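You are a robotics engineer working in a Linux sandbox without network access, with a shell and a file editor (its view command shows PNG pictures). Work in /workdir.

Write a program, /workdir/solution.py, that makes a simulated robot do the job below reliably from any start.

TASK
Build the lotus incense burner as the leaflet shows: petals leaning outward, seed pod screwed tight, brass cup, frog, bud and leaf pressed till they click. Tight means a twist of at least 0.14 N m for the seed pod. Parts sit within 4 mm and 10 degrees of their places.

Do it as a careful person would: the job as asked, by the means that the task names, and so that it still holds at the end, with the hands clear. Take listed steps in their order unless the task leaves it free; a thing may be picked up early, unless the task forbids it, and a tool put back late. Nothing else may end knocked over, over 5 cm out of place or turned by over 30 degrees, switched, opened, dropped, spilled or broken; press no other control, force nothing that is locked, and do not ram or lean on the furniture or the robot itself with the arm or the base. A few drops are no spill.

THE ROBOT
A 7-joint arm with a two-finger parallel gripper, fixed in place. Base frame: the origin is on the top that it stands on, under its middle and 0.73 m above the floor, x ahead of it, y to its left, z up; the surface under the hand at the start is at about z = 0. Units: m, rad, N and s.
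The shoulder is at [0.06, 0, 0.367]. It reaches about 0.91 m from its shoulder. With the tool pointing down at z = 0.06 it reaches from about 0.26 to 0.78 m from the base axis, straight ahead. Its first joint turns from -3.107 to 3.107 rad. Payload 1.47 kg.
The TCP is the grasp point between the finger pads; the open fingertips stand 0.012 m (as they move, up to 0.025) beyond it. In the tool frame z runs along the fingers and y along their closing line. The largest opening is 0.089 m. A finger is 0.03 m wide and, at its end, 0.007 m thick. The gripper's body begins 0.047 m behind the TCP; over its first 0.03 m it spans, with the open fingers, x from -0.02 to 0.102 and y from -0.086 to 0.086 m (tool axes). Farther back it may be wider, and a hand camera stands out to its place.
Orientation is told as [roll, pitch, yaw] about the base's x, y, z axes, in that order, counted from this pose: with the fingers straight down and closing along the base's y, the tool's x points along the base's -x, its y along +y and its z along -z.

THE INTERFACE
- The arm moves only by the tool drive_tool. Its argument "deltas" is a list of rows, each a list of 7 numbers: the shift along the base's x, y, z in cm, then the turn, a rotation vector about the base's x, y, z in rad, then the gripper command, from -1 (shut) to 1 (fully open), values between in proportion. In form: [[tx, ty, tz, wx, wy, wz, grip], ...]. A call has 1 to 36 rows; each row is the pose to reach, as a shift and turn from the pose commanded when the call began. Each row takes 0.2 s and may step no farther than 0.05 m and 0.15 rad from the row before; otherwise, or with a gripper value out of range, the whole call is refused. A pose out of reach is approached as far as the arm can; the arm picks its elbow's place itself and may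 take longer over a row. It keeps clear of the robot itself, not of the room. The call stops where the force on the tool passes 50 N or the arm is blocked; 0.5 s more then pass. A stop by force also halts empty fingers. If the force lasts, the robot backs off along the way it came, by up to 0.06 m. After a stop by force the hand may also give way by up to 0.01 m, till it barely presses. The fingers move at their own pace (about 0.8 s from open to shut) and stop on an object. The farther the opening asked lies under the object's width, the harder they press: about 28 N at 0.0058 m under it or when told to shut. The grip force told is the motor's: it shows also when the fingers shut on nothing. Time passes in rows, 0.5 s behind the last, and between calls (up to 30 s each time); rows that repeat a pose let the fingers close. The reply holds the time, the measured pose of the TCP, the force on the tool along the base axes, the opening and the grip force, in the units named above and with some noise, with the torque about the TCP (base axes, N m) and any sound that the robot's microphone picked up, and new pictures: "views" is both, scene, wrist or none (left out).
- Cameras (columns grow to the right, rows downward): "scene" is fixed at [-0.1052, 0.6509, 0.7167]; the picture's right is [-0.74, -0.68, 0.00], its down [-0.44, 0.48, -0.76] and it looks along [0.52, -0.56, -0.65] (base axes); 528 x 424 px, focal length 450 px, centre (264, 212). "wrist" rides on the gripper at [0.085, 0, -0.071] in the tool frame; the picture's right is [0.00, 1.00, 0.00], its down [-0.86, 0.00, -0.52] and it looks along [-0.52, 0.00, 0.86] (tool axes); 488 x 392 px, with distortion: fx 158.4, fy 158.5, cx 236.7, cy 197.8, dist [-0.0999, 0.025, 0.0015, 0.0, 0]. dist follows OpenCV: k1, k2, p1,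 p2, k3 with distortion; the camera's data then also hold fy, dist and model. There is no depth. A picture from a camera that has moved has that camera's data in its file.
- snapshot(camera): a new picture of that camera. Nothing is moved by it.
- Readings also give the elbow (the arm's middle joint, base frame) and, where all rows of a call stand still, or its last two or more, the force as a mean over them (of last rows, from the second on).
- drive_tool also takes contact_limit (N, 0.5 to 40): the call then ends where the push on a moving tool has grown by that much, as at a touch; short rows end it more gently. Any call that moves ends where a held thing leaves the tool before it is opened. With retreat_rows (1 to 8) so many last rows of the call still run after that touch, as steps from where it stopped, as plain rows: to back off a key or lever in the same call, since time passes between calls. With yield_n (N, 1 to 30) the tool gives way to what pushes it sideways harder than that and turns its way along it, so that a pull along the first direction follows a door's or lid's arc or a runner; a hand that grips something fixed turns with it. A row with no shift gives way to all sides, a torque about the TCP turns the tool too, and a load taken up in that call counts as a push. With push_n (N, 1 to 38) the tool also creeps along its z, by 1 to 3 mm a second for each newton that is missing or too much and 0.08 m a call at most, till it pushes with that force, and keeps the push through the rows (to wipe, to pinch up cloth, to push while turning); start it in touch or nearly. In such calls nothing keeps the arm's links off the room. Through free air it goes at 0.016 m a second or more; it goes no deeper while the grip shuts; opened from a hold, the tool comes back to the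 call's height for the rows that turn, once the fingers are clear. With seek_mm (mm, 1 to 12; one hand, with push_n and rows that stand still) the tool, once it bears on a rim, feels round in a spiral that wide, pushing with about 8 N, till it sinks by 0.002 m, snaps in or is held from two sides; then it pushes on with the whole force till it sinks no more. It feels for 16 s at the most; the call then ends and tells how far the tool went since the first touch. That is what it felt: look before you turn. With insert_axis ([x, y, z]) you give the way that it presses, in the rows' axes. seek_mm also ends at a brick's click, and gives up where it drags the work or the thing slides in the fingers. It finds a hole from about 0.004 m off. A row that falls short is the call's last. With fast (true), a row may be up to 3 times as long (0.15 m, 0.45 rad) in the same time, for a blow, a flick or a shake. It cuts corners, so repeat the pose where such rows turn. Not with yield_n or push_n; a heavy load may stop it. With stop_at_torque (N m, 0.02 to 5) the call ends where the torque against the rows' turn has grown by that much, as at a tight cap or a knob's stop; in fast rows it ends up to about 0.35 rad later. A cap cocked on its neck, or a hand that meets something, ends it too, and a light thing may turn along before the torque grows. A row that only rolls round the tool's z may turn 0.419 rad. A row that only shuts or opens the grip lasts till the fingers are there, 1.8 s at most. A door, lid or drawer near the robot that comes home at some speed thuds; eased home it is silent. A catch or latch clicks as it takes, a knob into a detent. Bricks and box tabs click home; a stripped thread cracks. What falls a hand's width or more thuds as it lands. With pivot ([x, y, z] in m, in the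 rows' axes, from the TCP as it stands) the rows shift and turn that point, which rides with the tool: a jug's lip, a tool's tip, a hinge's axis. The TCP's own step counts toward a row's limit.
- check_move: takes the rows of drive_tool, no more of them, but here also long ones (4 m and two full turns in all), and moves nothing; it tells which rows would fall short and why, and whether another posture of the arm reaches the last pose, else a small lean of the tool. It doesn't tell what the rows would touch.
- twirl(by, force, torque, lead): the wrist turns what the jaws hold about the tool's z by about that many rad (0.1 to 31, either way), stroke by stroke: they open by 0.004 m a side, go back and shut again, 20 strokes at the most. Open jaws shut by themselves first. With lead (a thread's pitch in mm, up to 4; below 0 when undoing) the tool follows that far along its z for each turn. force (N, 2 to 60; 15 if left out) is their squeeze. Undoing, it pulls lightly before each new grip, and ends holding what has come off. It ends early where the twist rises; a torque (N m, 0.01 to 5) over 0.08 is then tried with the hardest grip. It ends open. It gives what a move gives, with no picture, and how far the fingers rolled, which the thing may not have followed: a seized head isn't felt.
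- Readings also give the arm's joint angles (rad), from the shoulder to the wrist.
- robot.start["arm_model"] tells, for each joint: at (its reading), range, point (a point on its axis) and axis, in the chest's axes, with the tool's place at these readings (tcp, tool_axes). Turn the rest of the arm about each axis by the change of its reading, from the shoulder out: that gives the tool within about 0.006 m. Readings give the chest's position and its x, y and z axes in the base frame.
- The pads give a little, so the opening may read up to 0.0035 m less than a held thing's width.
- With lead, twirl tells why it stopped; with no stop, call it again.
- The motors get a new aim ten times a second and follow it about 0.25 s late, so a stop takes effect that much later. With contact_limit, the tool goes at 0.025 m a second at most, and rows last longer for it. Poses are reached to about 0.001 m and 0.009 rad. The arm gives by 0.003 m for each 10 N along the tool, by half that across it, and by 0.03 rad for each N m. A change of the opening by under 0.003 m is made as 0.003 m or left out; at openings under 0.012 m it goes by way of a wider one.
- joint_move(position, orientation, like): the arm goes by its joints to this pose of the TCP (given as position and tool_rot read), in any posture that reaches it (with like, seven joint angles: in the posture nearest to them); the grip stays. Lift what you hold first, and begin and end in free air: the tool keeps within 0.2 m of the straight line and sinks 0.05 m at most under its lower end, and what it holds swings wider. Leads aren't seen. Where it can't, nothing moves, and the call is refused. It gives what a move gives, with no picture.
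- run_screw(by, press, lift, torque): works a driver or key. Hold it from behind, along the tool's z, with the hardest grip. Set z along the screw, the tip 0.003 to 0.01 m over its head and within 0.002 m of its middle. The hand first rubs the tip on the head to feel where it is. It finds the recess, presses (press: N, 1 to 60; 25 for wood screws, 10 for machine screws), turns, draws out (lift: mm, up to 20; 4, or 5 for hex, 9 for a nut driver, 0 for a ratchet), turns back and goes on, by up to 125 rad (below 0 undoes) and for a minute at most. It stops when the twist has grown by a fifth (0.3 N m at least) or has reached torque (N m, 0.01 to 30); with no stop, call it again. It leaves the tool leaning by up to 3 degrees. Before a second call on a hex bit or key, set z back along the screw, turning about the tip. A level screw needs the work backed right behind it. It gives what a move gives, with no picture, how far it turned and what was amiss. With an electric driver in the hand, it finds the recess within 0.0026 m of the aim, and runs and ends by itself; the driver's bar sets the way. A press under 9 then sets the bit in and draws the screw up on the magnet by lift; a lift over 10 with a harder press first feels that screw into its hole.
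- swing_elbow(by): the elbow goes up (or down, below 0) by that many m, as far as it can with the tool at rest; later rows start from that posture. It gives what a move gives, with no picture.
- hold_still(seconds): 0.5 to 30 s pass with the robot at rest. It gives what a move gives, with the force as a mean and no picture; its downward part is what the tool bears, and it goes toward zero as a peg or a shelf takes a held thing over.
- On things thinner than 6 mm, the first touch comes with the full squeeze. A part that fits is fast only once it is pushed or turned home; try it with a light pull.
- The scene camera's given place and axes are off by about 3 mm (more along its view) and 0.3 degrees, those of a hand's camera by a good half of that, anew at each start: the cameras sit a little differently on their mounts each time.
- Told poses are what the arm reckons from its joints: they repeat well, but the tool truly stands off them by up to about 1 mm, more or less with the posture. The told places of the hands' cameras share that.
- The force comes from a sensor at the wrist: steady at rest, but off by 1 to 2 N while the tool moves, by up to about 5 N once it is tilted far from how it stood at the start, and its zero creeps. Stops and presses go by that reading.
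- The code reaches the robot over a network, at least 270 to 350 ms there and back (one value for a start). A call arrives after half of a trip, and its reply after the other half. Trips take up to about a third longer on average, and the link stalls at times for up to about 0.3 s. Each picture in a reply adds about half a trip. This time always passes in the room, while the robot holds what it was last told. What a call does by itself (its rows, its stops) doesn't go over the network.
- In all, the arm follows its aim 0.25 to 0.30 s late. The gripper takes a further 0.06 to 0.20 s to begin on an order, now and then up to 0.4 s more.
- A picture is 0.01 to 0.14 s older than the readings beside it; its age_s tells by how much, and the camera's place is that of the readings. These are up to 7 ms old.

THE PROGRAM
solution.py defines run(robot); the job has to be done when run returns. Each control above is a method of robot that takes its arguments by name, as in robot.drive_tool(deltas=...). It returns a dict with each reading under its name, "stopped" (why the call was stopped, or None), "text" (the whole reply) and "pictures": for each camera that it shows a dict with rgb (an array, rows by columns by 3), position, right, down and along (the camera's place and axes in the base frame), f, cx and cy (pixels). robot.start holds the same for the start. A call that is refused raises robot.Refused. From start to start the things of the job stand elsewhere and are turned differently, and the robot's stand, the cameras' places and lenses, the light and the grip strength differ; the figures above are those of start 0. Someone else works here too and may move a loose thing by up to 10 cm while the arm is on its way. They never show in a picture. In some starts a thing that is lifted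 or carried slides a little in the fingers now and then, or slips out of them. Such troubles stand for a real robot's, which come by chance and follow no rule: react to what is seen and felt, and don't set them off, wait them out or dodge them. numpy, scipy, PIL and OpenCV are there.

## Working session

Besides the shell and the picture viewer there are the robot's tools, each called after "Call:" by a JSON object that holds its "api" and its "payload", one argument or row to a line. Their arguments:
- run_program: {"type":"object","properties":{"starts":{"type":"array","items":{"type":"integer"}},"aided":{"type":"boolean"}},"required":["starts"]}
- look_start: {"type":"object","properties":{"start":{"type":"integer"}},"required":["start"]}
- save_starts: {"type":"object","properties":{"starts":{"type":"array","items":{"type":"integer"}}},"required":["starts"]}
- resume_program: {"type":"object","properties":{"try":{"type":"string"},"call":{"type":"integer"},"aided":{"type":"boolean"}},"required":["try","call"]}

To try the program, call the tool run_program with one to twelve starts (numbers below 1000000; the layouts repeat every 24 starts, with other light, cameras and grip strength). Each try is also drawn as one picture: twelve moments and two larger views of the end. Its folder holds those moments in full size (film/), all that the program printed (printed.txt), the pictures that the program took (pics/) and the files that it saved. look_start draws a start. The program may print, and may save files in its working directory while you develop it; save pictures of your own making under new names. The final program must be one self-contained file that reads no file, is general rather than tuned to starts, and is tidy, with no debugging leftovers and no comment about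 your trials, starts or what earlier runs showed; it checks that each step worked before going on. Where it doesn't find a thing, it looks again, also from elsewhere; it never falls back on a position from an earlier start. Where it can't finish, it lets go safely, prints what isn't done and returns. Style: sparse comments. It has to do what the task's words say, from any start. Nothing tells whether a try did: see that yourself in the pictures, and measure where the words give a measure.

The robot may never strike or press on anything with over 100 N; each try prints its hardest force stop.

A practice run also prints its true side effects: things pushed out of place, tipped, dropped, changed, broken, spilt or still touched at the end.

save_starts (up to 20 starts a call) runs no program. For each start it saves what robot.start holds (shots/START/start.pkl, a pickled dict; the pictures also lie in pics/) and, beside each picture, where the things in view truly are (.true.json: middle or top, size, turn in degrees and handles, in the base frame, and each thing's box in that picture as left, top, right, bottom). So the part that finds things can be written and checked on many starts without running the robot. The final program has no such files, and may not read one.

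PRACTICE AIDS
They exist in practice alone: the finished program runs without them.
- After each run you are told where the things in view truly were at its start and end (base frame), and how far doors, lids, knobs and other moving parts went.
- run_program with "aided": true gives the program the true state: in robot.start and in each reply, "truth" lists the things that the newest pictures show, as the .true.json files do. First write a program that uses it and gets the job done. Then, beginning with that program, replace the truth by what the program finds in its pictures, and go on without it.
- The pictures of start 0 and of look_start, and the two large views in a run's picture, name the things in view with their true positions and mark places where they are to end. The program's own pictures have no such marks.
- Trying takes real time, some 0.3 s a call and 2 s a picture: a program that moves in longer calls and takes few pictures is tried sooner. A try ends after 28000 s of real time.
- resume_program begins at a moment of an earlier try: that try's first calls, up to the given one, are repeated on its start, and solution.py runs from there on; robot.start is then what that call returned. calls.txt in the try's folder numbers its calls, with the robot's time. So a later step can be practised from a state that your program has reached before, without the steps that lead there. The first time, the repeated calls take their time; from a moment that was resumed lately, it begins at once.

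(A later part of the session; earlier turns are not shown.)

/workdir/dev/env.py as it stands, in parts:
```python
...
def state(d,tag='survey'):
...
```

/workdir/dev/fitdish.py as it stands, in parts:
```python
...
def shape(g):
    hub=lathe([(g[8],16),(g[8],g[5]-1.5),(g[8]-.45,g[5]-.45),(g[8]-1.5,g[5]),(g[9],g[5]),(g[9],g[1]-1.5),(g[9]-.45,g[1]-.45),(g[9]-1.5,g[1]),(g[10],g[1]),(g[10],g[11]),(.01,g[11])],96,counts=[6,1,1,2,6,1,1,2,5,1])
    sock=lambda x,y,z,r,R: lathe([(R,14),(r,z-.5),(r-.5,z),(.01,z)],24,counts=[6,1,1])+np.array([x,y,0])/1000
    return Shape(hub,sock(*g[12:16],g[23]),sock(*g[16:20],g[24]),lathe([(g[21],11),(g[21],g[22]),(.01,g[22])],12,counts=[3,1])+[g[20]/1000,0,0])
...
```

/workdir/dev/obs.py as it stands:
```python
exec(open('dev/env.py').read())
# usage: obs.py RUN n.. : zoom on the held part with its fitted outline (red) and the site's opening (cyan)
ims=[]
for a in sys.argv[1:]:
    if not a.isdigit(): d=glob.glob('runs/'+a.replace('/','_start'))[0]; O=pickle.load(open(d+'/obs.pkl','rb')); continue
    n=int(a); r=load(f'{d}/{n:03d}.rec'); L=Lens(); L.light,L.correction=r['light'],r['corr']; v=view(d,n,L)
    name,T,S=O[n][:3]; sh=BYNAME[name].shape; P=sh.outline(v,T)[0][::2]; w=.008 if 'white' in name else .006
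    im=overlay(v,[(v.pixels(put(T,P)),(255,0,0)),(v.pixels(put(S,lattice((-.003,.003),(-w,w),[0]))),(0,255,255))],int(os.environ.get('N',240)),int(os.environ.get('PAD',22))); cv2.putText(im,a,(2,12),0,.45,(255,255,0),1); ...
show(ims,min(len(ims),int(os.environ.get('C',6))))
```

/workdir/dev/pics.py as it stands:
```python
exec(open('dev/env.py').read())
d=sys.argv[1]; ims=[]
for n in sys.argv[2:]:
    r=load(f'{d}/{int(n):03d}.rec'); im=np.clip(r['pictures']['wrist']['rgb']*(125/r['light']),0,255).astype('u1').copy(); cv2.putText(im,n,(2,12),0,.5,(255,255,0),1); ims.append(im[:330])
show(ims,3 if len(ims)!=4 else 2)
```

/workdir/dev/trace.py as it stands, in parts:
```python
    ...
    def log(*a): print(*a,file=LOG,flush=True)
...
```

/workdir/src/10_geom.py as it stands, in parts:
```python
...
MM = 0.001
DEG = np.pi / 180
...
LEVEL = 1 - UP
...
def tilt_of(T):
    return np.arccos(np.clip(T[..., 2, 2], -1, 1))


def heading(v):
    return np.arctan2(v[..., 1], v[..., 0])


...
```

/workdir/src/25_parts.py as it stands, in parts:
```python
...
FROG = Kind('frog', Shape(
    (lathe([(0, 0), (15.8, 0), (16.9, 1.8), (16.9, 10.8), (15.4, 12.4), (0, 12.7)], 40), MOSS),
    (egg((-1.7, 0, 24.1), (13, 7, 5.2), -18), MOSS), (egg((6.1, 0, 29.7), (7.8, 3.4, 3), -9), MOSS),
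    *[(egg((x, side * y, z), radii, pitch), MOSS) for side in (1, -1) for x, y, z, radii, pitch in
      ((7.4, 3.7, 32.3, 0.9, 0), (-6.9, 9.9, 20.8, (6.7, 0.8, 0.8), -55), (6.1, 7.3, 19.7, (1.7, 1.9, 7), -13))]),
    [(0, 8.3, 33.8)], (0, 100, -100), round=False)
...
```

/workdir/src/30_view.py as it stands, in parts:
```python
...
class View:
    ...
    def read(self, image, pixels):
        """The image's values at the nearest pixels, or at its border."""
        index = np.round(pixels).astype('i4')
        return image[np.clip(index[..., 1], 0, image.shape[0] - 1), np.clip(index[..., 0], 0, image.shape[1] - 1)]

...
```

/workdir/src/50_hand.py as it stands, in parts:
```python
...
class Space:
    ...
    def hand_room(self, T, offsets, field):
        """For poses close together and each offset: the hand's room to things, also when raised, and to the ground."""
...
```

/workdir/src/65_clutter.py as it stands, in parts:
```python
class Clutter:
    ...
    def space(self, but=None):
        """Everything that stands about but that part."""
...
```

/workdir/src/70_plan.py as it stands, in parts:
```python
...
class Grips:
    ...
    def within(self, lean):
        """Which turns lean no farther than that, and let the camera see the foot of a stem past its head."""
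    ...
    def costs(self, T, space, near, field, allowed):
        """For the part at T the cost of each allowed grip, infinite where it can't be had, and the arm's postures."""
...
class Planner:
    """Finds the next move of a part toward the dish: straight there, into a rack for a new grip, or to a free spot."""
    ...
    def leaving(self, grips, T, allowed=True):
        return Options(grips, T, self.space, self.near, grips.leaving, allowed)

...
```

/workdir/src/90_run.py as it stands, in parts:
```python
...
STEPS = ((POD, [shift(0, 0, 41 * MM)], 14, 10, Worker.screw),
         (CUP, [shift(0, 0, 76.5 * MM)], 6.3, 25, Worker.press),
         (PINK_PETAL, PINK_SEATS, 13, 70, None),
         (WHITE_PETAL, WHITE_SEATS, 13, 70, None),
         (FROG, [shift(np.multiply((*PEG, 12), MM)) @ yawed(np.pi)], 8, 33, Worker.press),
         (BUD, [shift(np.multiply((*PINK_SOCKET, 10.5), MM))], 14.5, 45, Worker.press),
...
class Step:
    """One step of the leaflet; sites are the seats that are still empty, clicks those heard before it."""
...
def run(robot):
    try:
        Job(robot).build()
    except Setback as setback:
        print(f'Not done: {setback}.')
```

```bash
cd /workdir; cat > dev/l.sh <<'E'
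#!/bin/bash
# l.sh 019/31 [from-pattern] [lines]: log without the observation lines
sed -E 's/stops so far: [0-9]+, the hardest at [0-9]+ N//' runs/${1/\//_start}/log.txt | awk '!/^   #/ && !/fingers rolled: 9/ && !/^ *$/' | awk -v p="${2:-.}" '$0~p{f=1} f' | head -${3:-70} | cut -c1-${W:-120}
E
dev/l.sh 031/79 'pink petal' 105
```

```text
#52 c126 t357 pink petal 444,-15,7 t69 y-99 m0.88 v2
  plan 5.7 rack 273,-36,20 t0 y174 lean 45 24 pad -11,-0,19  in 4s
  held #55 w33.5 s0.67 -12.0,-0.8,19.1 -0,1,0
  refused 440,-41,251 > 316,-44,176 q -107,9,79,246,8,121,-97
  seated #62 s0.79 m0.88/0.88 0.9,0.3,0.0 r -0.2,2.3,-0.0
#63 c157 t432 pink petal 272,-37,20 t2 y174 m0.88 v2
  plan 1.4 dish 279,173,40 t0 y-107 lean 22 24 pad 11,-0,14  in 0s
  held #66 w33.5 s0.78 11.7,0.3,12.8 0,1,0
  seated #72 s0.92 m0.44/0.88 0.4,0.2,3.0 r -0.0,0.5,0.0
TICK pink petal #72 c178 t480
#75 c184 t490 pink petal 331,-205,7 t69 y-163 m0.86 v2
! no plan 0s
#77 c190 t503 pink petal 375,-276,7 t69 y-138 m0.87 v2
  plan 9.4 spot 427,113,9 t69 y-80 lean 21 21 pad 7,-0,21  in 25s
#79 c195 t539 pink petal 509,-214,7 t69 y7 m0.83 v2
  plan 6.0 rack 273,-37,20 t0 y174 lean 9 60 pad -0,0,20  out 5s
  held #82 w33.1 s0.81 0.2,-0.4,19.7 1,-1,0
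  seated #89 s0.79 m0.88/0.89 0.4,0.4,0.3 r -0.8,3.1,-0.0
#90 c225 t605 pink petal 273,-37,20 t3 y174 m0.88 v2
  plan 2.9 dish 279,221,41 t0 y108 lean 3 0 pad -4,0,21  out 5s
     out of reach, approached as far as the arm can: row 9 (row 9: the arm would meet the robot's body; short by 0.006 m
! #91 c234 advance the arm fell short
  seated #93 s0.83 m0.90/0.81 0.4,0.3,0.2 r -0.7,3.1,-0.0
#94 c241 t645 pink petal 272,-37,20 t3 y174 m0.90 v2
#96 c245 t652 pink petal 253,-220,5 t114 y167 m0.88 v2
  plan 23.7 spot 472,-213,4 t113 y180 lean 18 19 pad 7,-0,23 tab in 18s
! drag -14,-4,0
    press 3 223.0,-208.1,10.3 F -1,0,0
    press 16 207.3,-211.8,9.6 F -1,-0,1
#100 c258 t700 pink petal 252,-221,3 t112 y167 m0.87 v2
  seated #101 s0.75 m0.76/0.86 0.7,0.1,1.0 r 0.2,2.2,-0.0
#102 c262 t709 pink petal 271,-37,21 t1 y173 m0.86 v2
  plan 2.8 dish 261,197,41 t0 y-180 lean 17 18 pad 11,0,21  in 5s
  held #105 w33.9 s0.84 11.4,0.3,19.9 -1,2,-3
  seated #112 s0.84 m0.55/0.86 0.5,0.0,3.3 r -0.5,0.4,0.0
TICK pink petal #112 c285 t764
#115 c291 t775 pink petal 375,-276,7 t69 y-138 m0.85 v2
  plan 8.8 rack 273,-37,20 t0 y174 lean 9 60 pad -0,-0,20  out 26s
  held #118 w33.5 s0.74 -0.1,0.3,19.7 -2,1,1
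  refused 348,-124,280 > 310,-40,374 q -136,52,143,191,-17,219,-272
  seated #126 s0.72 m0.84/0.85 0.5,0.0,0.5 r 0.4,2.2,0.1
#127 c324 t871 pink petal 272,-37,20 t2 y175 m0.84 v2
  plan 4.0 dish 307,182,41 t0 y-36 lean 8 6 pad 11,0,20  in 3s
  held #130 w33.5 s0.87 11.4,-0.2,18.8 1,1,-0
  refused 250,-34,120 > 323,171,158 q 64,-16,-13,275,13,60,-211
  refused 250,-34,120 > 398,107,172 q 89,-21,-55,285,118,13,-205
  seated #135 s0.88 m0.73/0.84 0.9,-0.2,3.2 r -0.5,1.8,-0.0
TICK pink petal #135 c349 t928
#138 c354 t937 pink petal 251,-221,4 t113 y167 m0.81 v2
  plan 23.8 spot 473,-228,4 t113 y180 lean 19 19 pad 7,-0,23 tab in 16s
#140 c358 t960 pink petal 331,-205,7 t69 y-165 m0.87 v2
! no plan 0s
! drag 39,-39,0
    press 3 306.1,-213.4,7.3 F -1,-0,0
    press 16 307.1,-214.7,7.3 F -1,0,3
#144 c374 t996 pink petal 333,-207,7 t69 y-162 m0.85 v2
! no plan 0s
#146 c378 t1003 pink petal 251,-221,5 t114 y170 m0.84 v2
  plan 23.7 spot 473,-228,4 t113 y180 lean 18 19 pad 7,-0,23 tab in 16s
! drag -13,-8,0
    press 3 220.3,-208.4,10.3 F -1,-0,0
#150 c391 t1050 pink petal 251,-220,3 t113 y168 m0.85 v2
  plan 24.0 spot 473,-228,4 t113 y180 lean 19 19 pad 7,-0,23 tab in 15s
#152 c395 t1074 pink petal 333,-207,7 t69 y-161 m0.87 v2
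! no plan 0s
! drag 39,-39,0
    press 3 309.2,-214.7,7.2 F -1,-0,0
    press 16 311.1,-216.2,7.1 F -0,-1,1
#156 c409 t1104 pink petal 334,-207,6 t69 y-162 m0.86 v2
! no plan 0s
#158 c413 t1115 pink petal 251,-220,4 t113 y164 m0.85 v2
  plan 23.9 spot 511,-208,4 t113 y100 lean 19 19 pad 7,-0,23 tab in 16s
! drag -13,-8,0
    press 3 221.4,-206.7,10.7 F -1,0,1
#162 c426 t1160 pink petal 250,-219,3 t113 y166 m0.87 v2
  plan 24.0 spot 467,-211,4 t113 y-140 lean 19 19 pad -7,-0,23 tab out 16s
#164 c431 t1187 pink petal 334,-207,6 t69 y-164 m0.86 v2
! no plan 0s
! drag 39,-39,0
    press 3 309.9,-215.2,7.6 F -1,-0,0
! #167 forgot pink petal 373,-246,7 t70 y-164
! #167 c445 advance the pink petal is not where it was
#170 c452 t1233 pink petal 337,-208,7 t70 y-163 m0.87 v2
! no plan 0s
! drag 39,-39,0
    press 3 312.7,-216.3,6.9 F -1,-0,-0
    press 16 314.7,-218.5,6.9 F -1,-0,-0
#174 c472 t1274 pink petal 339,-209,7 t69 y-160 m0.85 v2
  plan 11.3 rack 206,4,20 t0 y174 lean 3 66 pad -10,0,21  out 14s
  held #177 w33.1 s0.68 -10.0,0.4,20.6 -0,1,-0
  seated #184 s0.78 m0.78/0.91 0.9,-0.1,1.4 r -0.0,3.0,-0.3
#185 c502 t1352 pink petal 206,4,21 t3 y172 m0.91 v2
  plan 6.2 dish 279,221,41 t0 y109 lean 15 18 pad 11,-0,21  in 4s
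  held #188 w33.9 s0.88 11.9,0.3,20.9 1,0,-1
  refused 193,6,204 > 411,191,192 q 133,-13,-109,275,-123,-4,224
  refused 329,133,154 > 411,191,192 q 133,-13,-109,275,-123,-4,224
  seated #193 s0.91 m0.61/0.91 0.5,-0.0,3.2 r -0.6,0.6,0.0
TICK pink petal #193 c528 t1412
#196 c534 t1422 pink petal 250,-219,4 t113 y165 m0.85 v2
  plan 23.8 spot 526,-199,4 t113 y140 lean 19 19 pad 7,0,23 tab in 15s
! drag 48,-28,0
    press 3 221.1,-205.3,10.4 F -1,-0,0
    press 16 224.1,-206.9,10.3 F -1,-0,1
#200 c548 t1466 pink petal 251,-220,5 t114 y165 m0.84 v2
  plan 23.6 spot 352,-17,24 t113 y180 lean 18 19 pad 7,-0,23 tab in 17s
```

```bash
cd /workdir; dev/l.sh 031/79 '^#200 ' 150 | grep -v "^! no plan" | cut -c1-110; export OMP_NUM_THREADS=1; python dev/pics.py runs/031_start79 140 142 143 147 148 149
```

```text
#200 c548 t1466 pink petal 251,-220,5 t114 y165 m0.84 v2
  plan 23.6 spot 352,-17,24 t113 y180 lean 18 19 pad 7,-0,23 tab in 17s
! drag 48,-28,0
    press 3 220.0,-207.3,10.3 F -1,-0,1
#204 c561 t1513 pink petal 274,-232,4 t69 y169 m0.70 v2
  plan 11.9 spot 502,-157,9 t69 y-80 lean 3 3 pad 4,0,21  in 15s
! #207 c574 advance the fingers closed to 25 mm, not on the pink petal
#210 c581 t1575 pink petal 274,-233,3 t112 y170 m0.85 v2
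  plan 24.2 spot 472,-227,4 t113 y180 lean 20 19 pad 7,-0,23 tab in 16s
! drag 48,-28,0
    press 3 244.7,-220.7,10.4 F -2,0,4
! #213 forgot pink petal 322,-260,5 t113 y168
! #213 c594 advance the pink petal is not where it was
#216 c601 t1640 pink petal 279,-234,5 t115 y177 m0.88 v2
  plan 23.9 spot 466,-210,4 t113 y-140 lean 17 19 pad -7,-0,23 tab out 19s
! drag 48,-28,0
    press 3 253.9,-233.5,8.3 F -1,0,2
    press 16 257.8,-235.5,8.4 F -0,-0,1
#220 c614 t1688 pink petal 279,-235,5 t114 y179 m0.84 v2
  plan 23.7 spot 472,-227,4 t113 y180 lean 18 19 pad 7,-0,23 tab in 20s
! drag 48,-28,0
    press 3 253.4,-233.6,8.5 F -1,-0,1
! #223 forgot pink petal 327,-262,5 t113 y180
! #223 c629 advance the pink petal is not where it was
#226 c635 t1754 pink petal 290,-241,4 t113 y178 m0.87 v2
  plan 23.7 spot 472,-227,4 t113 y180 lean 19 19 pad 7,-0,23 tab in 18s
! drag 48,-28,0
    press 3 264.6,-239.8,8.4 F -1,-0,0
! #229 forgot pink petal 338,-268,5 t113 y179
! #229 c650 advance the pink petal is not where it was
#232 c656 t1820 pink petal 306,-250,4 t113 y177 m0.86 v2
  plan 23.7 spot 472,-227,4 t113 y180 lean 19 19 pad 7,-0,23 tab in 21s
! drag 48,-28,0
    press 3 279.3,-248.5,8.3 F -1,0,-0
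    press 16 289.1,-254.0,7.9 F -4,4,15
#236 c669 t1869 pink petal 305,-249,3 t113 y180 m0.86 v2
  plan 23.9 spot 472,-227,4 t113 y180 lean 19 19 pad 7,-0,23 tab in 21s
! drag 48,-28,0
    press 3 278.8,-248.2,8.4 F -1,0,0
    press 16 289.4,-253.8,8.0 F -1,0,0
#240 c682 t1919 pink petal 306,-250,3 t112 y179 m0.85 v2
  plan 23.9 spot 472,-227,4 t113 y180 lean 20 19 pad 7,-0,23 tab in 19s
! drag 48,-28,0
    press 3 279.5,-248.5,8.4 F -1,-0,0
    press 16 283.4,-250.3,8.5 F -1,-0,1
#244 c695 t1968 pink petal 306,-250,5 t114 y179 m0.86 v2
  plan 23.8 spot 472,-227,4 t113 y180 lean 18 19 pad 7,-0,23 tab in 21s
! drag 48,-28,0
    press 3 280.8,-248.3,8.4 F -1,-0,0
    press 16 284.9,-252.2,8.1 F -2,0,5
#248 c709 t2022 pink petal 305,-249,4 t113 y175 m0.82 v2
  plan 23.9 spot 466,-210,4 t113 y-140 lean 19 19 pad -7,-0,23 tab out 19s
! drag 48,-28,0
    press 3 278.9,-247.7,8.2 F -1,-1,0
! #251 forgot pink petal 353,-276,4 t113 y178
! #251 c722 advance the pink petal is not where it was
#254 c728 t2086 pink petal 310,-251,4 t113 y179 m0.84 v2
  plan 23.7 spot 466,-244,4 t113 y140 lean 19 19 pad 7,-0,23 tab in 22s
! drag 48,-28,0
    press 3 284.6,-250.4,8.2 F -1,-0,1
! #257 forgot pink petal 358,-279,5 t113 y180
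! #257 c742 advance the pink petal is not where it was
#260 c748 t2153 pink petal 319,-258,4 t113 y178 m0.86 v2
  plan 23.7 spot 466,-244,4 t113 y140 lean 19 19 pad 7,-0,23 tab in 20s
! drag 48,-28,0
    press 3 294.4,-256.9,8.5 F -1,-0,0
#264 c761 t2203 pink petal 335,-269,2 t65 y-179 m0.53 v2
! drag 48,-28,0
    press 3 309.7,-266.0,8.5 F -1,-1,0
    press 16 312.1,-267.4,8.3 F -1,-1,1
#268 c774 t2233 pink petal 335,-268,3 t113 y178 m0.84 v2
  plan 23.7 spot 472,-227,4 t113 y180 lean 19 19 pad 7,-0,23 tab in 19s
! drag 43,-25,0
    press 3 309.7,-266.7,8.4 F -1,-0,1
#272 c787 t2282 pink petal 352,-276,4 t70 y161 m0.72 v2
! drag 50,0,0
    press 3 326.1,-275.3,8.4 F -1,-1,1
#276 c800 t2312 pink petal 367,-277,7 t74 y-174 m0.76 v2
  plan 12.4 spot 502,-157,9 t69 y-80 lean 9 3 pad -10,0,23 tab in 14s
  confirm #276 0.0,0.1,-1.3
  held #279 w12.5 s0.75 -11.8,0.2,22.7 4,0,0
#285 c826 t2379 pink petal 501,-155,3 t113 y-78 m0.85 v2
  plan 23.5 spot 526,-165,4 t113 y-140 lean 1 1 pad -10,0,21 tab in 15s
! drag -48,-28,0
    press 3 506.1,-180.7,8.5 F -1,-0,1
! #288 forgot pink petal 456,-182,4 t114 y-76
! #288 c839 advance the pink petal is not where it was
#291 c845 t2437 pink petal 501,-156,4 t112 y-80 m0.85 v2
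  plan 23.6 spot 472,-227,4 t113 y180 lean 2 1 pad -10,0,21 tab in 11s
! drag -48,-28,0
    press 3 505.7,-180.8,8.2 F -1,-0,1
! #294 forgot pink petal 455,-183,4 t113 y-76
! #294 c858 advance the pink petal is not where it was
#297 c864 t2488 pink petal 498,-161,4 t112 y-79 m0.84 v2
  plan 23.4 spot 482,-173,4 t113 y-20 lean 4 5 pad 10,-0,21 tab out 14s
! drag -48,-28,0
    press 3 504.1,-185.4,8.4 F -1,-0,1
    press 16 483.9,-197.3,7.0 F -2,-1,1
#301 c877 t2531 pink petal 498,-165,3 t112 y-76 m0.88 v2
  plan 23.6 spot 422,-218,4 t113 y-20 lean 4 5 pad 10,-0,21 tab out 15s
! drag -53,-14,0
    press 3 504.2,-189.9,8.3 F -2,0,3
! #304 forgot pink petal 446,-179,4 t112 y-79
! #304 c890 advance the pink petal is not where it was
#307 c896 t2589 pink petal 498,-166,4 t113 y-75 m0.85 v2
  plan 23.4 spot 472,-227,4 t113 y180 lean 1 1 pad -10,0,21 tab in 15s
! drag -53,-14,0
    press 3 504.4,-190.3,8.3 F -2,-0,1
! #310 forgot pink petal 446,-180,4 t113 y-74
! #310 c909 advance the pink petal is not where it was
#313 c915 t2647 pink petal 496,-166,4 t112 y-78 m0.85 v2
  plan 23.4 spot 482,-173,4 t113 y-20 lean 4 5 pad 10,-0,21 tab out 15s
! drag -53,-14,0
    press 3 503.4,-190.6,8.4 F -2,-0,1
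! #316 forgot pink petal 445,-180,4 t114 y-75
! #316 c928 advance the pink petal is not where it was
end 2697.2 cpu 750 mem 346
```

View /workdir/view/a.png

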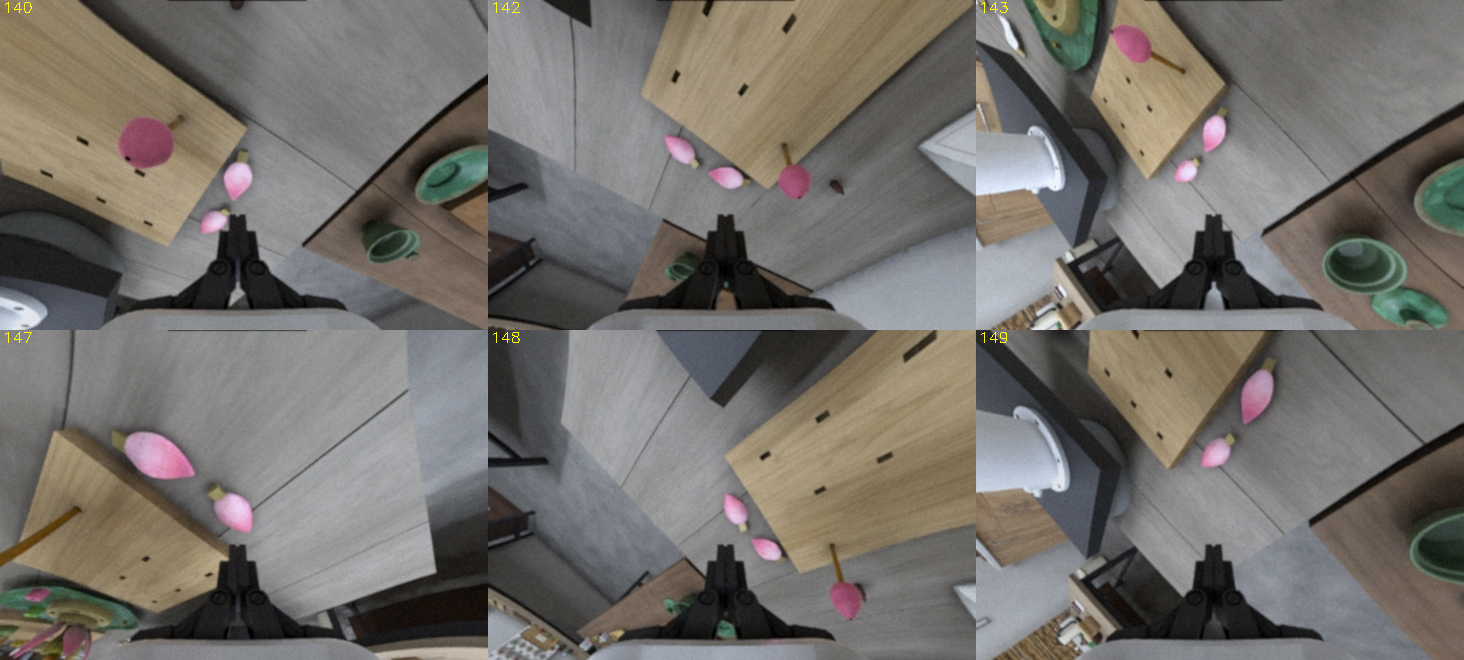

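```bash
cd /workdir; dev/l.sh 031/85 'pink petal' 400 | grep -v "seated\|confirm\|refused" | cut -c1-105 | awk 'NR<=62'; echo; dev/l.sh 031/85 . 900 | grep "stopped: the f" | cut -c1-100;  dev/l.sh 031/79 . 900 | grep -B4 "stopped: the f" | cut -c1-100
```

```text
#57 c151 t417 pink petal 313,-139,20 t3 y-6 m0.94 v2
  plan 0.1 dish 317,114,41 t0 y109 lean 21 18 pad -4,0,17  out 0s
  held #60 w33.5 s0.89 -4.4,0.5,17.2 0,0,0
TICK pink petal #65 c172 t463
#68 c177 t473 pink petal 292,-378,7 t70 y-153 m0.91 v2
  plan 3.9 rack 313,-139,19 t0 y174 lean 46 24 pad -11,-0,20  in 4s
  held #71 w34.0 s0.87 -11.1,0.6,19.1 -1,-2,-1
#79 c205 t538 pink petal 312,-139,20 t2 y174 m0.90 v2
  plan 0.5 dish 300,89,41 t0 y-178 lean 11 12 pad 11,-0,20  in 0s
  held #82 w34.0 s0.89 10.9,0.8,19.8 1,2,-0
TICK pink petal #87 c226 t583
#90 c232 t595 pink petal 493,-293,6 t69 y108 m0.91 v2
  plan 5.3 rack 313,-139,20 t0 y174 lean 51 18 pad -11,-0,20  in 4s
  held #93 w34.0 s0.87 -11.7,0.1,19.5 -1,-1,0
#124 c293 t718 pink petal 310,-137,19 t3 y175 m0.95 v2
  plan 1.6 dish 318,65,41 t0 y-107 lean 9 12 pad -11,-0,20  out 0s
  held #127 w33.5 s0.90 -10.7,-0.2,19.5 0,1,0
TICK pink petal #132 c313 t764
#135 c317 t773 pink petal 140,-305,7 t70 y-130 m0.89 v2
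  plan 6.8 rack 311,-137,20 t0 y175 lean 22 48 pad 7,-0,21  out 3s
  held #138 w33.5 s0.82 6.7,-0.3,20.7 -0,1,-0
#146 c347 t838 pink petal 310,-137,20 t2 y175 m0.92 v2
  plan 2.4 dish 347,75,41 t0 y-34 lean 14 12 pad -11,-0,17  out 3s
  held #149 w33.2 s0.97 -10.9,0.1,16.3 -1,-2,0
TICK pink petal #154 c370 t894
#157 c375 t904 pink petal 258,-342,4 t114 y134 m0.87 v2
  plan 24.4 spot 278,-328,4 t113 y-60 lean 12 11 pad 10,0,21 tab out 11s
! drag 25,-43,0
    press 3 240.8,-323.1,8.5 F -1,1,-0
    press 16 242.0,-325.0,8.5 F -0,0,-1
#161 c388 t942 pink petal 259,-344,3 t114 y134 m0.86 v2
  plan 24.5 spot 278,-328,4 t113 y-60 lean 12 11 pad 10,0,21 tab out 14s
! drag 35,-35,0
    press 3 241.0,-324.4,8.3 F -1,1,-1
#165 c402 t988 pink petal 275,-360,2 t68 y122 m0.56 v2
! no plan 0s
! drag 34,-9,0
    press 3 256.6,-342.7,8.4 F -2,2,3
#169 c415 t1017 pink petal 286,-364,3 t113 y134 m0.91 v2
  plan 24.0 spot 310,-367,4 t113 y140 lean 1 1 pad -10,-0,23 tab in 14s
! drag 48,13,0
    press 3 267.6,-346.0,8.4 F -1,1,-1
! #172 forgot pink petal 333,-352,3 t112 y135
! #172 c428 advance the pink petal is not where it was
#175 c434 t1075 pink petal 285,-364,3 t113 y134 m0.87 v2
  plan 24.1 spot 310,-367,4 t113 y140 lean 1 1 pad -10,-0,23 tab in 13s
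! drag -0,-20,0
    press 3 267.1,-345.7,8.1 F -1,1,-0
#179 c447 t1114 pink petal 286,-376,3 t113 y133 m0.88 v2
  plan 24.5 spot 278,-328,4 t113 y-60 lean 5 5 pad 10,0,21 tab out 13s
! drag -18,-18,0
    press 3 268.1,-357.4,8.2 F -1,1,-1
#183 c460 t1156 pink petal 286,-377,3 t113 y133 m0.87 v2
  plan 24.5 spot 278,-328,4 t113 y-60 lean 5 5 pad 10,0,21 tab out 13s
! drag 19,5,0
    press 3 268.1,-358.9,8.2 F -1,1,-1
#187 c473 t1197 pink petal 287,-377,3 t112 y134 m0.89 v2
  plan 24.5 spot 295,-325,4 t113 y-100 lean 4 5 pad -10,-0,21 tab in 14s
! drag -14,-14,0
    press 3 269.1,-358.9,8.4 F -1,1,-1
    press 16 267.7,-361.2,8.2 F -1,1,-1
#191 c486 t1240 pink petal 287,-377,3 t112 y135 m0.91 v2
```

```bash
cd /workdir; dev/l.sh 031/80 'white petal' 400 | grep -v "seated\|confirm\|refused" | cut -c1-105 | awk 'NR<=95'
```

```text
#173 c446 t1110 white petal 303,357,21 t1 y0 m0.85 v2
  plan -0.4 dish 278,95,27 t0 y-148 lean 7 6 pad -0,-0,13  in 0s
  held #176 w45.1 s0.78 -0.4,0.2,12.6 -0,2,-0
TICK white petal #182 c472 t1166
#185 c477 t1176 white petal 477,507,10 t51 y-73 m0.89 v2
  plan 3.5 rack 302,431,20 t0 y180 lean 15 36 pad 7,-0,18  out 3s
  held #188 w44.8 s0.77 7.0,0.7,17.8 0,2,3
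#201 c511 t1253 white petal 302,432,19 t2 y180 m0.48 v2
  plan 0.4 dish 363,116,27 t0 y-4 lean 8 6 pad -0,0,13  in 0s
  held #204 w45.1 s0.80 -0.7,-0.5,11.9 0,-0,-0
TICK white petal #209 c533 t1306
#212 c537 t1314 white petal 117,474,9 t50 y-113 m0.89 v2
  plan 3.2 rack 302,432,20 t0 y180 lean 4 54 pad 0,-0,18  out 3s
  held #215 w44.8 s0.66 0.1,0.4,17.9 -1,1,1
#223 c562 t1372 white petal 303,432,19 t2 y180 m0.50 v2
  plan 0.5 dish 283,150,27 t0 y140 lean 16 18 pad -11,0,18  out 0s
  held #226 w45.1 s0.77 -11.6,0.6,17.5 -0,-1,0
TICK white petal #232 c584 t1420
#235 c589 t1429 white petal 493,417,9 t50 y172 m0.88 v2
  plan 2.8 dish 336,162,27 t0 y68 lean 56 6 pad -7,-0,18  in 3s
  held #238 w45.1 s0.52 -7.2,-0.2,17.3 -1,1,-0
TICK white petal #243 c614 t1486
#246 c619 t1496 white petal 327,526,10 t52 y-3 m0.84 v2
! no plan 0s
! drag -29,-8,0
    press 3 354.8,527.8,9.4 F -0,0,0
#250 c633 t1526 white petal 300,517,10 t51 y21 m0.81 v2
! no plan 0s
! drag -8,-13,0
    press 5.0 326.2,530.2,56.4 F -0,-0,1
! #250 c638 advance the hand met something
#253 c648 t1554 white petal 300,518,9 t51 y19 m0.83 v2
! no plan 0s
! drag -8,-13,0
    press 5.0 325.0,528.5,56.4 F -0,-0,0
! #253 c655 advance the hand met something
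#256 c662 t1581 white petal 300,518,10 t50 y20 m0.77 v2
! no plan 0s
! drag -8,-13,0
    press 5.0 326.2,530.3,56.4 F 0,-0,0
! #256 c669 advance the hand met something
#259 c676 t1610 white petal 300,518,10 t49 y20 m0.57 v2
! no plan 0s
! drag -39,-10,0
    press 3 340.4,528.7,35.3 F 0,-0,-0
! #260 c683 advance the hand met something
#263 c689 t1638 white petal 301,518,10 t51 y20 m0.77 v2
! no plan 0s
! drag -22,-13,0
    press 3 334.0,528.5,40.0 F -0,-0,1
! #264 c696 advance the hand met something
#267 c704 t1665 white petal 301,518,9 t50 y19 m0.82 v2
! no plan 0s
! drag -39,-10,0
    press 3 321.7,535.0,9.5 F 0,0,1
#271 c720 t1700 white petal 265,510,10 t51 y22 m0.81 v2
! no plan 0s
! drag -29,-8,0
    press 3 290.8,524.9,10.4 F 0,-0,0
#275 c735 t1734 white petal 238,504,10 t51 y24 m0.84 v2
! no plan 0s
! drag 40,0,0
    press 3 263.4,520.1,10.8 F 0,-1,2
#279 c750 t1768 white petal 261,509,10 t51 y21 m0.82 v2
! no plan 0s
! drag 40,0,0
    press 3 282.5,526.6,9.2 F 0,-0,0
#283 c767 t1808 white petal 290,511,10 t51 y16 m0.76 v2
! no plan 0s
! drag -29,-8,0
    press 3 317.2,527.8,9.2 F 0,0,-0
#287 c783 t1841 white petal 265,504,10 t51 y22 m0.74 v2
! no plan 0s
! drag -40,0,0
    press 3 292.0,518.5,10.4 F 0,-0,0
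#291 c798 t1874 white petal 225,503,10 t53 y24 m0.53 v2
! no plan 0s
! drag 40,0,0
    press 3 252.0,517.5,10.5 F 0,-0,0
    press 16 259.5,517.7,9.5 F 0,-0,0
#295 c815 t1909 white petal 224,503,10 t51 y22 m0.78 v2
! no plan 0s
! drag 45,0,0
    press 3 250.0,517.6,10.5 F 0,0,0
#299 c830 t1944 white petal 250,506,10 t51 y17 m0.78 v2
! no plan 0s
! drag 14,4,0
    press 3 275.5,523.6,9.3 F 0,0,0
#303 c848 t1981 white petal 255,507,10 t51 y17 m0.80 v2
! no plan 0s
! drag 40,0,0
    press 3 279.7,524.6,9.0 F 0,0,0
#307 c864 t2015 white petal 274,510,10 t51 y14 m0.79 v2
! no plan 0s
! drag -20,0,0
```

```bash
cd /workdir; export OMP_NUM_THREADS=1; python dev/why.py 031/80 246 327 526; python - <<'E'
import cv2,numpy as np,subprocess
a=cv2.imread('/workdir/view/a.png')[60:520,:560]
subprocess.run('python dev/pics.py runs/031_start80 244 245',shell=True,cwd='/workdir')
b=cv2.imread('/workdir/view/a.png'); b=cv2.resize(b,None,fx=460/b.shape[0],fy=460/b.shape[0])[:460,:1360]
cv2.imwrite('/workdir/view/a.png',np.hstack([a,b]))
E
grep -n "stopped: the f" runs/031_start79/log.txt runs/031_start85/log.txt | cut -c1-60; grep -n -m1 -B3 "stops so far" runs/031_start79/log.txt | cut -c1-200;  grep -n -m1 -B3 "stops so far" runs/031_start85/log.txt | cut -c1-200
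```

```text
white petal [326.86 526.16  10.16] 52.30644071607925 -3.4983809200676483 from axis 0.6041807677391804 60.78904215558725
turns 50 floor 0 room 0 arm 0 min inf leans []
turns 24 floor 0 room 0 arm 0 min inf leans []
plan None 0.030724048614501953
drag (array([-0.03, -0.01,  0.  ]), np.float64(0.0))
191-  plan 23.9 spot 466,-210,4 t113 y-140 lean 17 19 pad -7,-0,23 tab out 19s
192-! drag 48,-28,0
193-    press 3 253.9,-233.5,8.3 F -1,0,2
194:     stops so far: 1, the hardest at 50 N
165-  plan 24.5 spot 278,-328,4 t113 y-60 lean 4 5 pad 10,0,21 tab out 13s
166-! drag -14,-14,0
167-    press 3 268.3,-358.8,8.1 F -1,1,-1
168:     stops so far: 1, the hardest at 50 N
```

View /workdir/view/a.png

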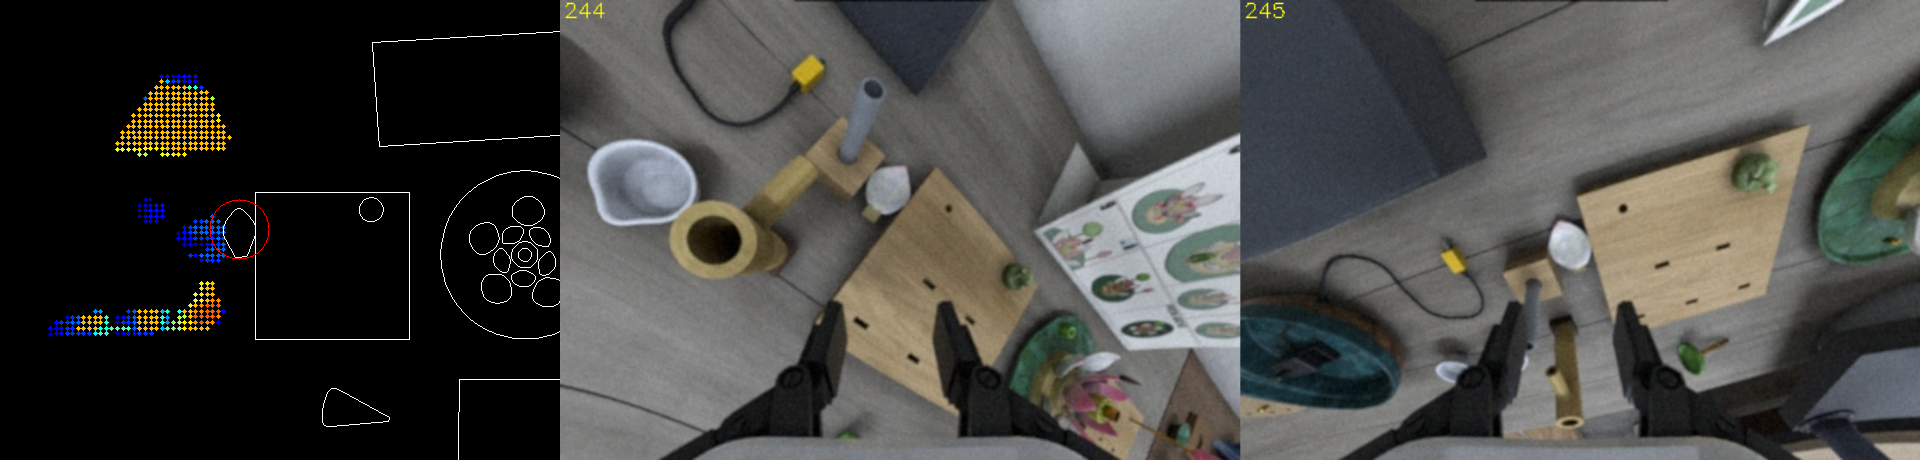

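```bash
cd /workdir; dev/l.sh 031/82 'pink petal' 400 | grep -v "seated\|confirm\|refused" | cut -c1-105 | awk '/slipped|not go|stopped|slid/{f=1} {a[NR]=$0} f&&!s{s=NR} END{for(i=s-4;i<s+42;i++) print a[i]}'; echo; dev/l.sh 031/81 ' frog ' 400 | grep -v "seated\|confirm" | cut -c1-125 | awk 'NR<=48'
```

```text
  held #102 w34.0 s0.93 -11.0,0.3,18.4 0,2,0
#113 c282 t710 pink petal 297,-51,20 t3 y-180 m0.93 v2
  plan 2.2 dish 359,198,41 t0 y39 lean 9 6 pad -11,0,17  out 4s
  held #116 w33.7 s0.93 -11.2,0.1,17.1 1,1,0
! #153 c350 advance the pink petal does not go in
! #154 c353 advance the pink petal slipped out
  found #157 526,204,17 t25 y77 m0.44
#160 c365 t886 pink petal 506,-57,7 t69 y134 m0.90 v2
! no plan 0s
#162 c370 t899 pink petal 179,-172,7 t70 y-118 m0.88 v2
  plan 11.6 spot 257,365,29 t69 y120 lean 4 3 pad 11,0,21  in 14s
#164 c378 t930 pink petal 518,216,17 t34 y-174 m0.31 v2
! no plan 0s
! drag None
! #163 c378 advance no grip on the pink petal
#166 c385 t948 pink petal 506,-57,7 t69 y136 m0.88 v2
! no plan 0s
#168 c391 t960 pink petal 179,-171,6 t68 y-119 m0.89 v2
  plan 12.0 spot 257,365,29 t69 y120 lean 2 3 pad 11,0,21  in 13s
#170 c397 t988 pink petal 512,214,35 t11 y6 m0.33 v2
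! no plan 0s
! #169 c397 advance no grip on the pink petal
#172 c403 t1002 pink petal 179,-172,7 t69 y-121 m0.88 v2
  plan 12.1 spot 224,404,29 t69 y-40 lean 3 3 pad 11,0,21  in 13s
#174 c410 t1029 pink petal 506,-58,7 t69 y136 m0.88 v2
! no plan 0s
! #175 forgot pink petal 512,214,35 t11 y6
! #175 c416 advance the pink petal is not where it was
#178 c422 t1058 pink petal 519,318,7 t69 y103 m0.26 v2
! no plan 0s
! drag None
! #177 c422 advance no grip on the pink petal
#180 c428 t1074 pink petal 522,317,7 t69 y112 m0.28 v2
! no plan 0s
! drag None
! #179 c428 advance no grip on the pink petal
! #181 forgot pink petal 522,317,7 t69 y112
! #181 c433 advance the pink petal is not where it was
#184 c439 t1096 pink petal 513,218,34 t19 y-7 m0.34 v2
! no plan 0s
! drag None
! #183 c439 advance no grip on the pink petal
#186 c444 t1108 pink petal 517,214,33 t36 y165 m0.31 v2
! no plan 0s
! drag -48,27,0
#190 c457 t1139 pink petal 521,227,27 t35 y174 m0.40 v2

#277 c741 t1747 frog 332,242,20 t1 y177 m0.85 v2
  plan 14.9 spot 445,-293,1 t0 y80 lean 6 8 pad 4,-0,20  in 56s
  held #280 w33.3 s0.40 3.9,0.5,19.8 -1,-2,-2
#286 c768 t1831 frog 445,-293,-0 t1 y78 m0.88 v2
  plan 14.5 spot 445,-293,1 t0 y80 lean 1 0 pad -0,0,20  in 53s
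  held #289 w33.9 s0.30 0.5,0.8,20.8 -0,-2,-1
#295 c791 t1907 frog 447,-293,-0 t1 y80 m0.88 v2
  plan 14.4 spot 445,-293,1 t0 y80 lean 1 0 pad -0,0,20  in 60s
  held #298 w33.9 s0.37 -0.2,0.7,19.4 -1,-1,-1
#304 c816 t1988 frog 446,-293,0 t1 y82 m0.90 v2
  plan 14.4 spot 445,-293,1 t0 y80 lean 1 0 pad -0,0,20  in 55s
  held #307 w33.9 s0.21 0.4,0.6,20.8 -2,-1,1
#313 c839 t2064 frog 446,-293,-0 t1 y80 m0.89 v2
  plan 14.5 spot 445,-293,1 t0 y80 lean 1 0 pad -0,-0,20  in 60s
  held #316 w33.6 s0.43 -0.0,0.5,19.7 -2,-1,1
#322 c864 t2144 frog 446,-293,0 t1 y81 m0.88 v2
  plan 14.4 spot 445,-293,1 t0 y80 lean 1 0 pad -0,0,20  in 53s
  held #325 w33.9 s0.25 -0.9,0.6,19.9 -2,-0,0
#331 c887 t2221 frog 446,-293,0 t1 y81 m0.89 v2
  plan 14.4 spot 445,-293,1 t0 y80 lean 1 0 pad -0,0,20  in 55s
  held #334 w33.9 s0.44 -0.2,0.7,20.5 -2,-1,-0
#340 c910 t2298 frog 447,-294,0 t2 y76 m0.86 v2
  plan 14.6 spot 445,-293,1 t0 y40 lean 2 0 pad -4,0,20  in 56s
  held #343 w33.3 s0.38 -3.9,0.1,21.2 -0,-1,-2
#349 c934 t2375 frog 446,-293,-0 t2 y42 m0.88 v2
  plan 14.5 spot 445,-293,1 t0 y40 lean 2 0 pad 0,-0,20  in 60s
  held #352 w33.9 s0.46 0.1,0.5,21.6 1,-1,0
#358 c957 t2453 frog 446,-294,0 t2 y40 m0.89 v2
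  plan 14.5 spot 445,-293,1 t0 y0 lean 2 0 pad 0,-0,20  in 61s
  held #361 w33.6 s0.77 0.4,0.4,19.5 -1,-1,2
#367 c983 t2534 frog 446,-293,-0 t1 y1 m0.87 v2
  plan 14.4 spot 445,-293,1 t0 y0 lean 1 0 pad 0,-0,20  in 55s
  held #370 w33.6 s0.48 -0.3,0.5,20.1 -3,3,-1
#376 c1006 t2609 frog 446,-293,0 t2 y-2 m0.89 v2
  plan 14.5 spot 445,-293,1 t0 y0 lean 2 0 pad 0,0,20  out 54s
  held #379 w33.6 s0.75 -0.6,0.4,19.5 -1,-1,-3
#385 c1031 t2686 frog 446,-293,0 t1 y-1 m0.88 v2
  plan 14.4 spot 445,-293,1 t0 y0 lean 1 0 pad 0,0,20  out 54s
  held #388 w33.6 s0.75 -0.9,0.4,20.4 -1,-1,-1
#394 c1054 t2761 frog 446,-293,0 t3 y-0 m0.89 v2
  plan 14.5 spot 445,-293,1 t0 y0 lean 3 0 pad 0,0,20  in 54s
  held #397 w33.6 s0.70 0.0,0.7,18.7 -3,2,1
#403 c1079 t2839 frog 447,-293,0 t1 y2 m0.87 v2
  plan 14.4 spot 445,-293,1 t0 y0 lean 1 0 pad 0,0,20  out 56s
  held #406 w33.6 s0.73 -0.3,0.5,20.9 -1,-0,0
#412 c1102 t2914 frog 447,-293,-0 t1 y-0 m0.89 v2
  plan 14.5 spot 445,-293,1 t0 y0 lean 1 0 pad 0,0,20  in 53s
  held #415 w33.6 s0.48 -0.8,0.7,19.1 -2,1,-0
```

```bash
cd /workdir; export OMP_NUM_THREADS=1; sed -n '/held #116/,/slipped out/p' runs/031_start82/log.txt | cut -c1-90 | awk 'NR<=24 || NR>37'; python dev/obs.py 031/82 119 120 126 150; cp view/a.png view/b.png; cat > dev/t81.py <<'E'
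exec(open('dev/env.py').read())
np.set_printoptions(precision=2,suppress=True,linewidth=150)
d='runs/031_start81'; W,K=state(d,'277'); W.snags=[]
p=[p for p in W.parts if p.kind is FROG][0]; st=Step(W.dish,0,*[r for r in STEPS if r[0] is FROG][0]); P=Planner(K,st,p,W.q); G=st.grips[0]
T=st.sites[0].T; print('peg',T[:3,3],norm((T[:3,3]-W.chain.foot)*LEVEL),heading(T[:3,3]-W.chain.foot)/DEG,'dish',W.dish.T[:3,3], heading(W.dish.T[:3,0])/DEG)
for lean in (33,45,60):
    poses=T@G.turns; i=np.flatnonzero((G.fits&G.within(lean*DEG)).any(1)&(poses[:,2,2]<-.2))
    room,floor=P.space.hand_room(poses[i],G.offsets,G.leaving); a=(floor>-.5*MM)&G.fits[i]; b=a&(room>.9*MM)
    o=P.leaving(G,T,G.within(lean*DEG)); print(lean,'turns',len(i),'floor',a.any(1).sum(),'room',b.any(1).sum(),'arm',o.open.any(1).sum(),'min',o.costs.min().round(1),'leans',np.unique(np.round(180-tilt_of(poses[i][b.any(1)])/DEG)))
E
python dev/t81.py;  dev/l.sh 031/81 . 30 | grep -i "tight\|down\|survey\|pod"
```

```text
  held #116 w33.7 s0.93 -11.2,0.1,17.1 1,1,0
  refused 275,-50,117 > 457,124,194 q 96,-9,-62,268,105,19,49
  refused 275,-50,117 > 416,12,165 q 115,-17,-94,278,159,-7,77
  refused 416,12,165 > 457,124,194 q 96,-9,-62,268,105,19,49
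   #117 h79.9 1.6,0.6 r 0.7,-1.4,-0.2 s49 f91/145 F 1,-0,0 
   #118 h34.0 0.4,-0.4 r 0.4,-1.3,0.1 s49 f89/148 F 1,-0,0 
   #119 h17.7 -1.0,0.3 r -0.2,1.3,0.1 s54 f89/129 F 1,-0,0 
   #120 h12.0 0.1,0.2 r -0.1,0.6,0.0 s52 f86/117 F 1,-1,0 L3
   #121 h11.4 -0.3,1.2 r 1.5,0.5,1.8 s45 f86/117 F 1,-0,1 L5
   #122 h17.0 -0.6,1.1 r 1.8,2.7,2.5 s43 f89/125 F 1,-0,0 
   #123 h13.1 -0.4,0.4 r -0.1,-0.9,-1.0 s51 f89/115 F 1,-0,0 L3
   #124 h16.4 -1.2,0.6 r 0.0,0.3,-1.1 s53 f88/123 F 1,-1,0 
   #125 h10.9 1.9,-0.3 r -0.0,-1.1,-0.2 s50 f87/110 F 1,-0,1 L3
   #126 h10.9 2.0,-0.2 r 0.0,-1.3,-0.3 s48 f88/110 F 1,-0,0 L5
   #127 h16.5 0.3,-0.0 r 0.0,-0.2,-0.3 s61 f87/121 F 1,-0,-0 
   #128 h10.9 2.1,-0.4 r 0.1,-1.4,0.4 s40 f90/111 F 1,-1,1 L3
   #129 h11.0 2.2,-0.4 r 0.2,-1.6,0.3 s43 f87/111 F 1,-0,1 L5
   #130 h15.2 2.3,-0.4 r 0.1,-1.8,0.2 s71 f88/116 F 1,-0,0 
   #131 h12.5 0.5,-0.0 r -0.2,1.2,0.7 s48 f88/114 F 1,-0,0 L3
   #132 h12.6 0.1,0.0 r -0.3,2.2,0.6 s45 f87/114 F 1,-1,1 L5
   #133 h15.4 1.0,0.1 r -0.2,0.6,0.6 s53 f89/116 F 1,-0,-0 
   #134 h12.3 0.7,-0.0 r -0.0,1.3,1.3 s52 f88/115 F 1,-0,0 L3
   #135 h12.1 0.9,-0.0 r -0.1,2.0,1.4 s50 f88/113 F 1,0,0 L5
   #136 h15.7 2.0,0.2 r 0.1,-0.0,1.3 s52 f87/116 F 1,-0,-0 
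   #150 h16.7 2.2,0.3 r -0.3,-0.0,-0.9 s37 f90/113 F 1,-0,0 
   #151 h11.2 -1.4,0.3 r 0.1,1.3,3.9 s41 f89/116 F 1,-1,1 L3
   #152 h10.9 -1.0,0.4 r 0.4,-0.2,3.7 s32 f89/118 F 1,-0,0 L5
   #153 h16.4 -1.1,0.5 r 0.4,-0.2,3.7 s37 f87/124 F 1,0,-0 
! #153 c350 advance the pink petal does not go in
! #154 c353 advance the pink petal slipped out
peg [0.18 0.05 0.01] 0.1315293736645142 21.022265415965848 dish [ 0.27  0.04 -0.  ] -3.2062542743622355
33 turns 180 floor 176 room 0 arm 0 min inf leans []
45 turns 252 floor 238 room 0 arm 0 min inf leans []
60 turns 324 floor 264 room 0 arm 0 min inf leans []
survey 60.1 2 se84/1 bu83/3 le81/0 fr84/0 pi85/69 pi87/66 pi88/70 pi89/70 pi88/69 wh93/2 wh84/22 wh94/52 wh90/52 wh64/52
#16 c35 t89 seed pod 319,-167,20 t1 y71 m0.91 v2
#28 c60 t141 seed pod 269,41,45 t1 y-4 m0.77 v2
  down #29 lean 0 part -0.2,-0.3,5.4 r -0.5,1.3,0.6
  tight True [0.05, -0.03, 0.23] [-3.1 -0.8  8.1] 7
TICK seed pod #32 c85 t272
  down #47 lean 0 part 0.1,-0.2,-0.2 r -2.3,1.6,0.1
```

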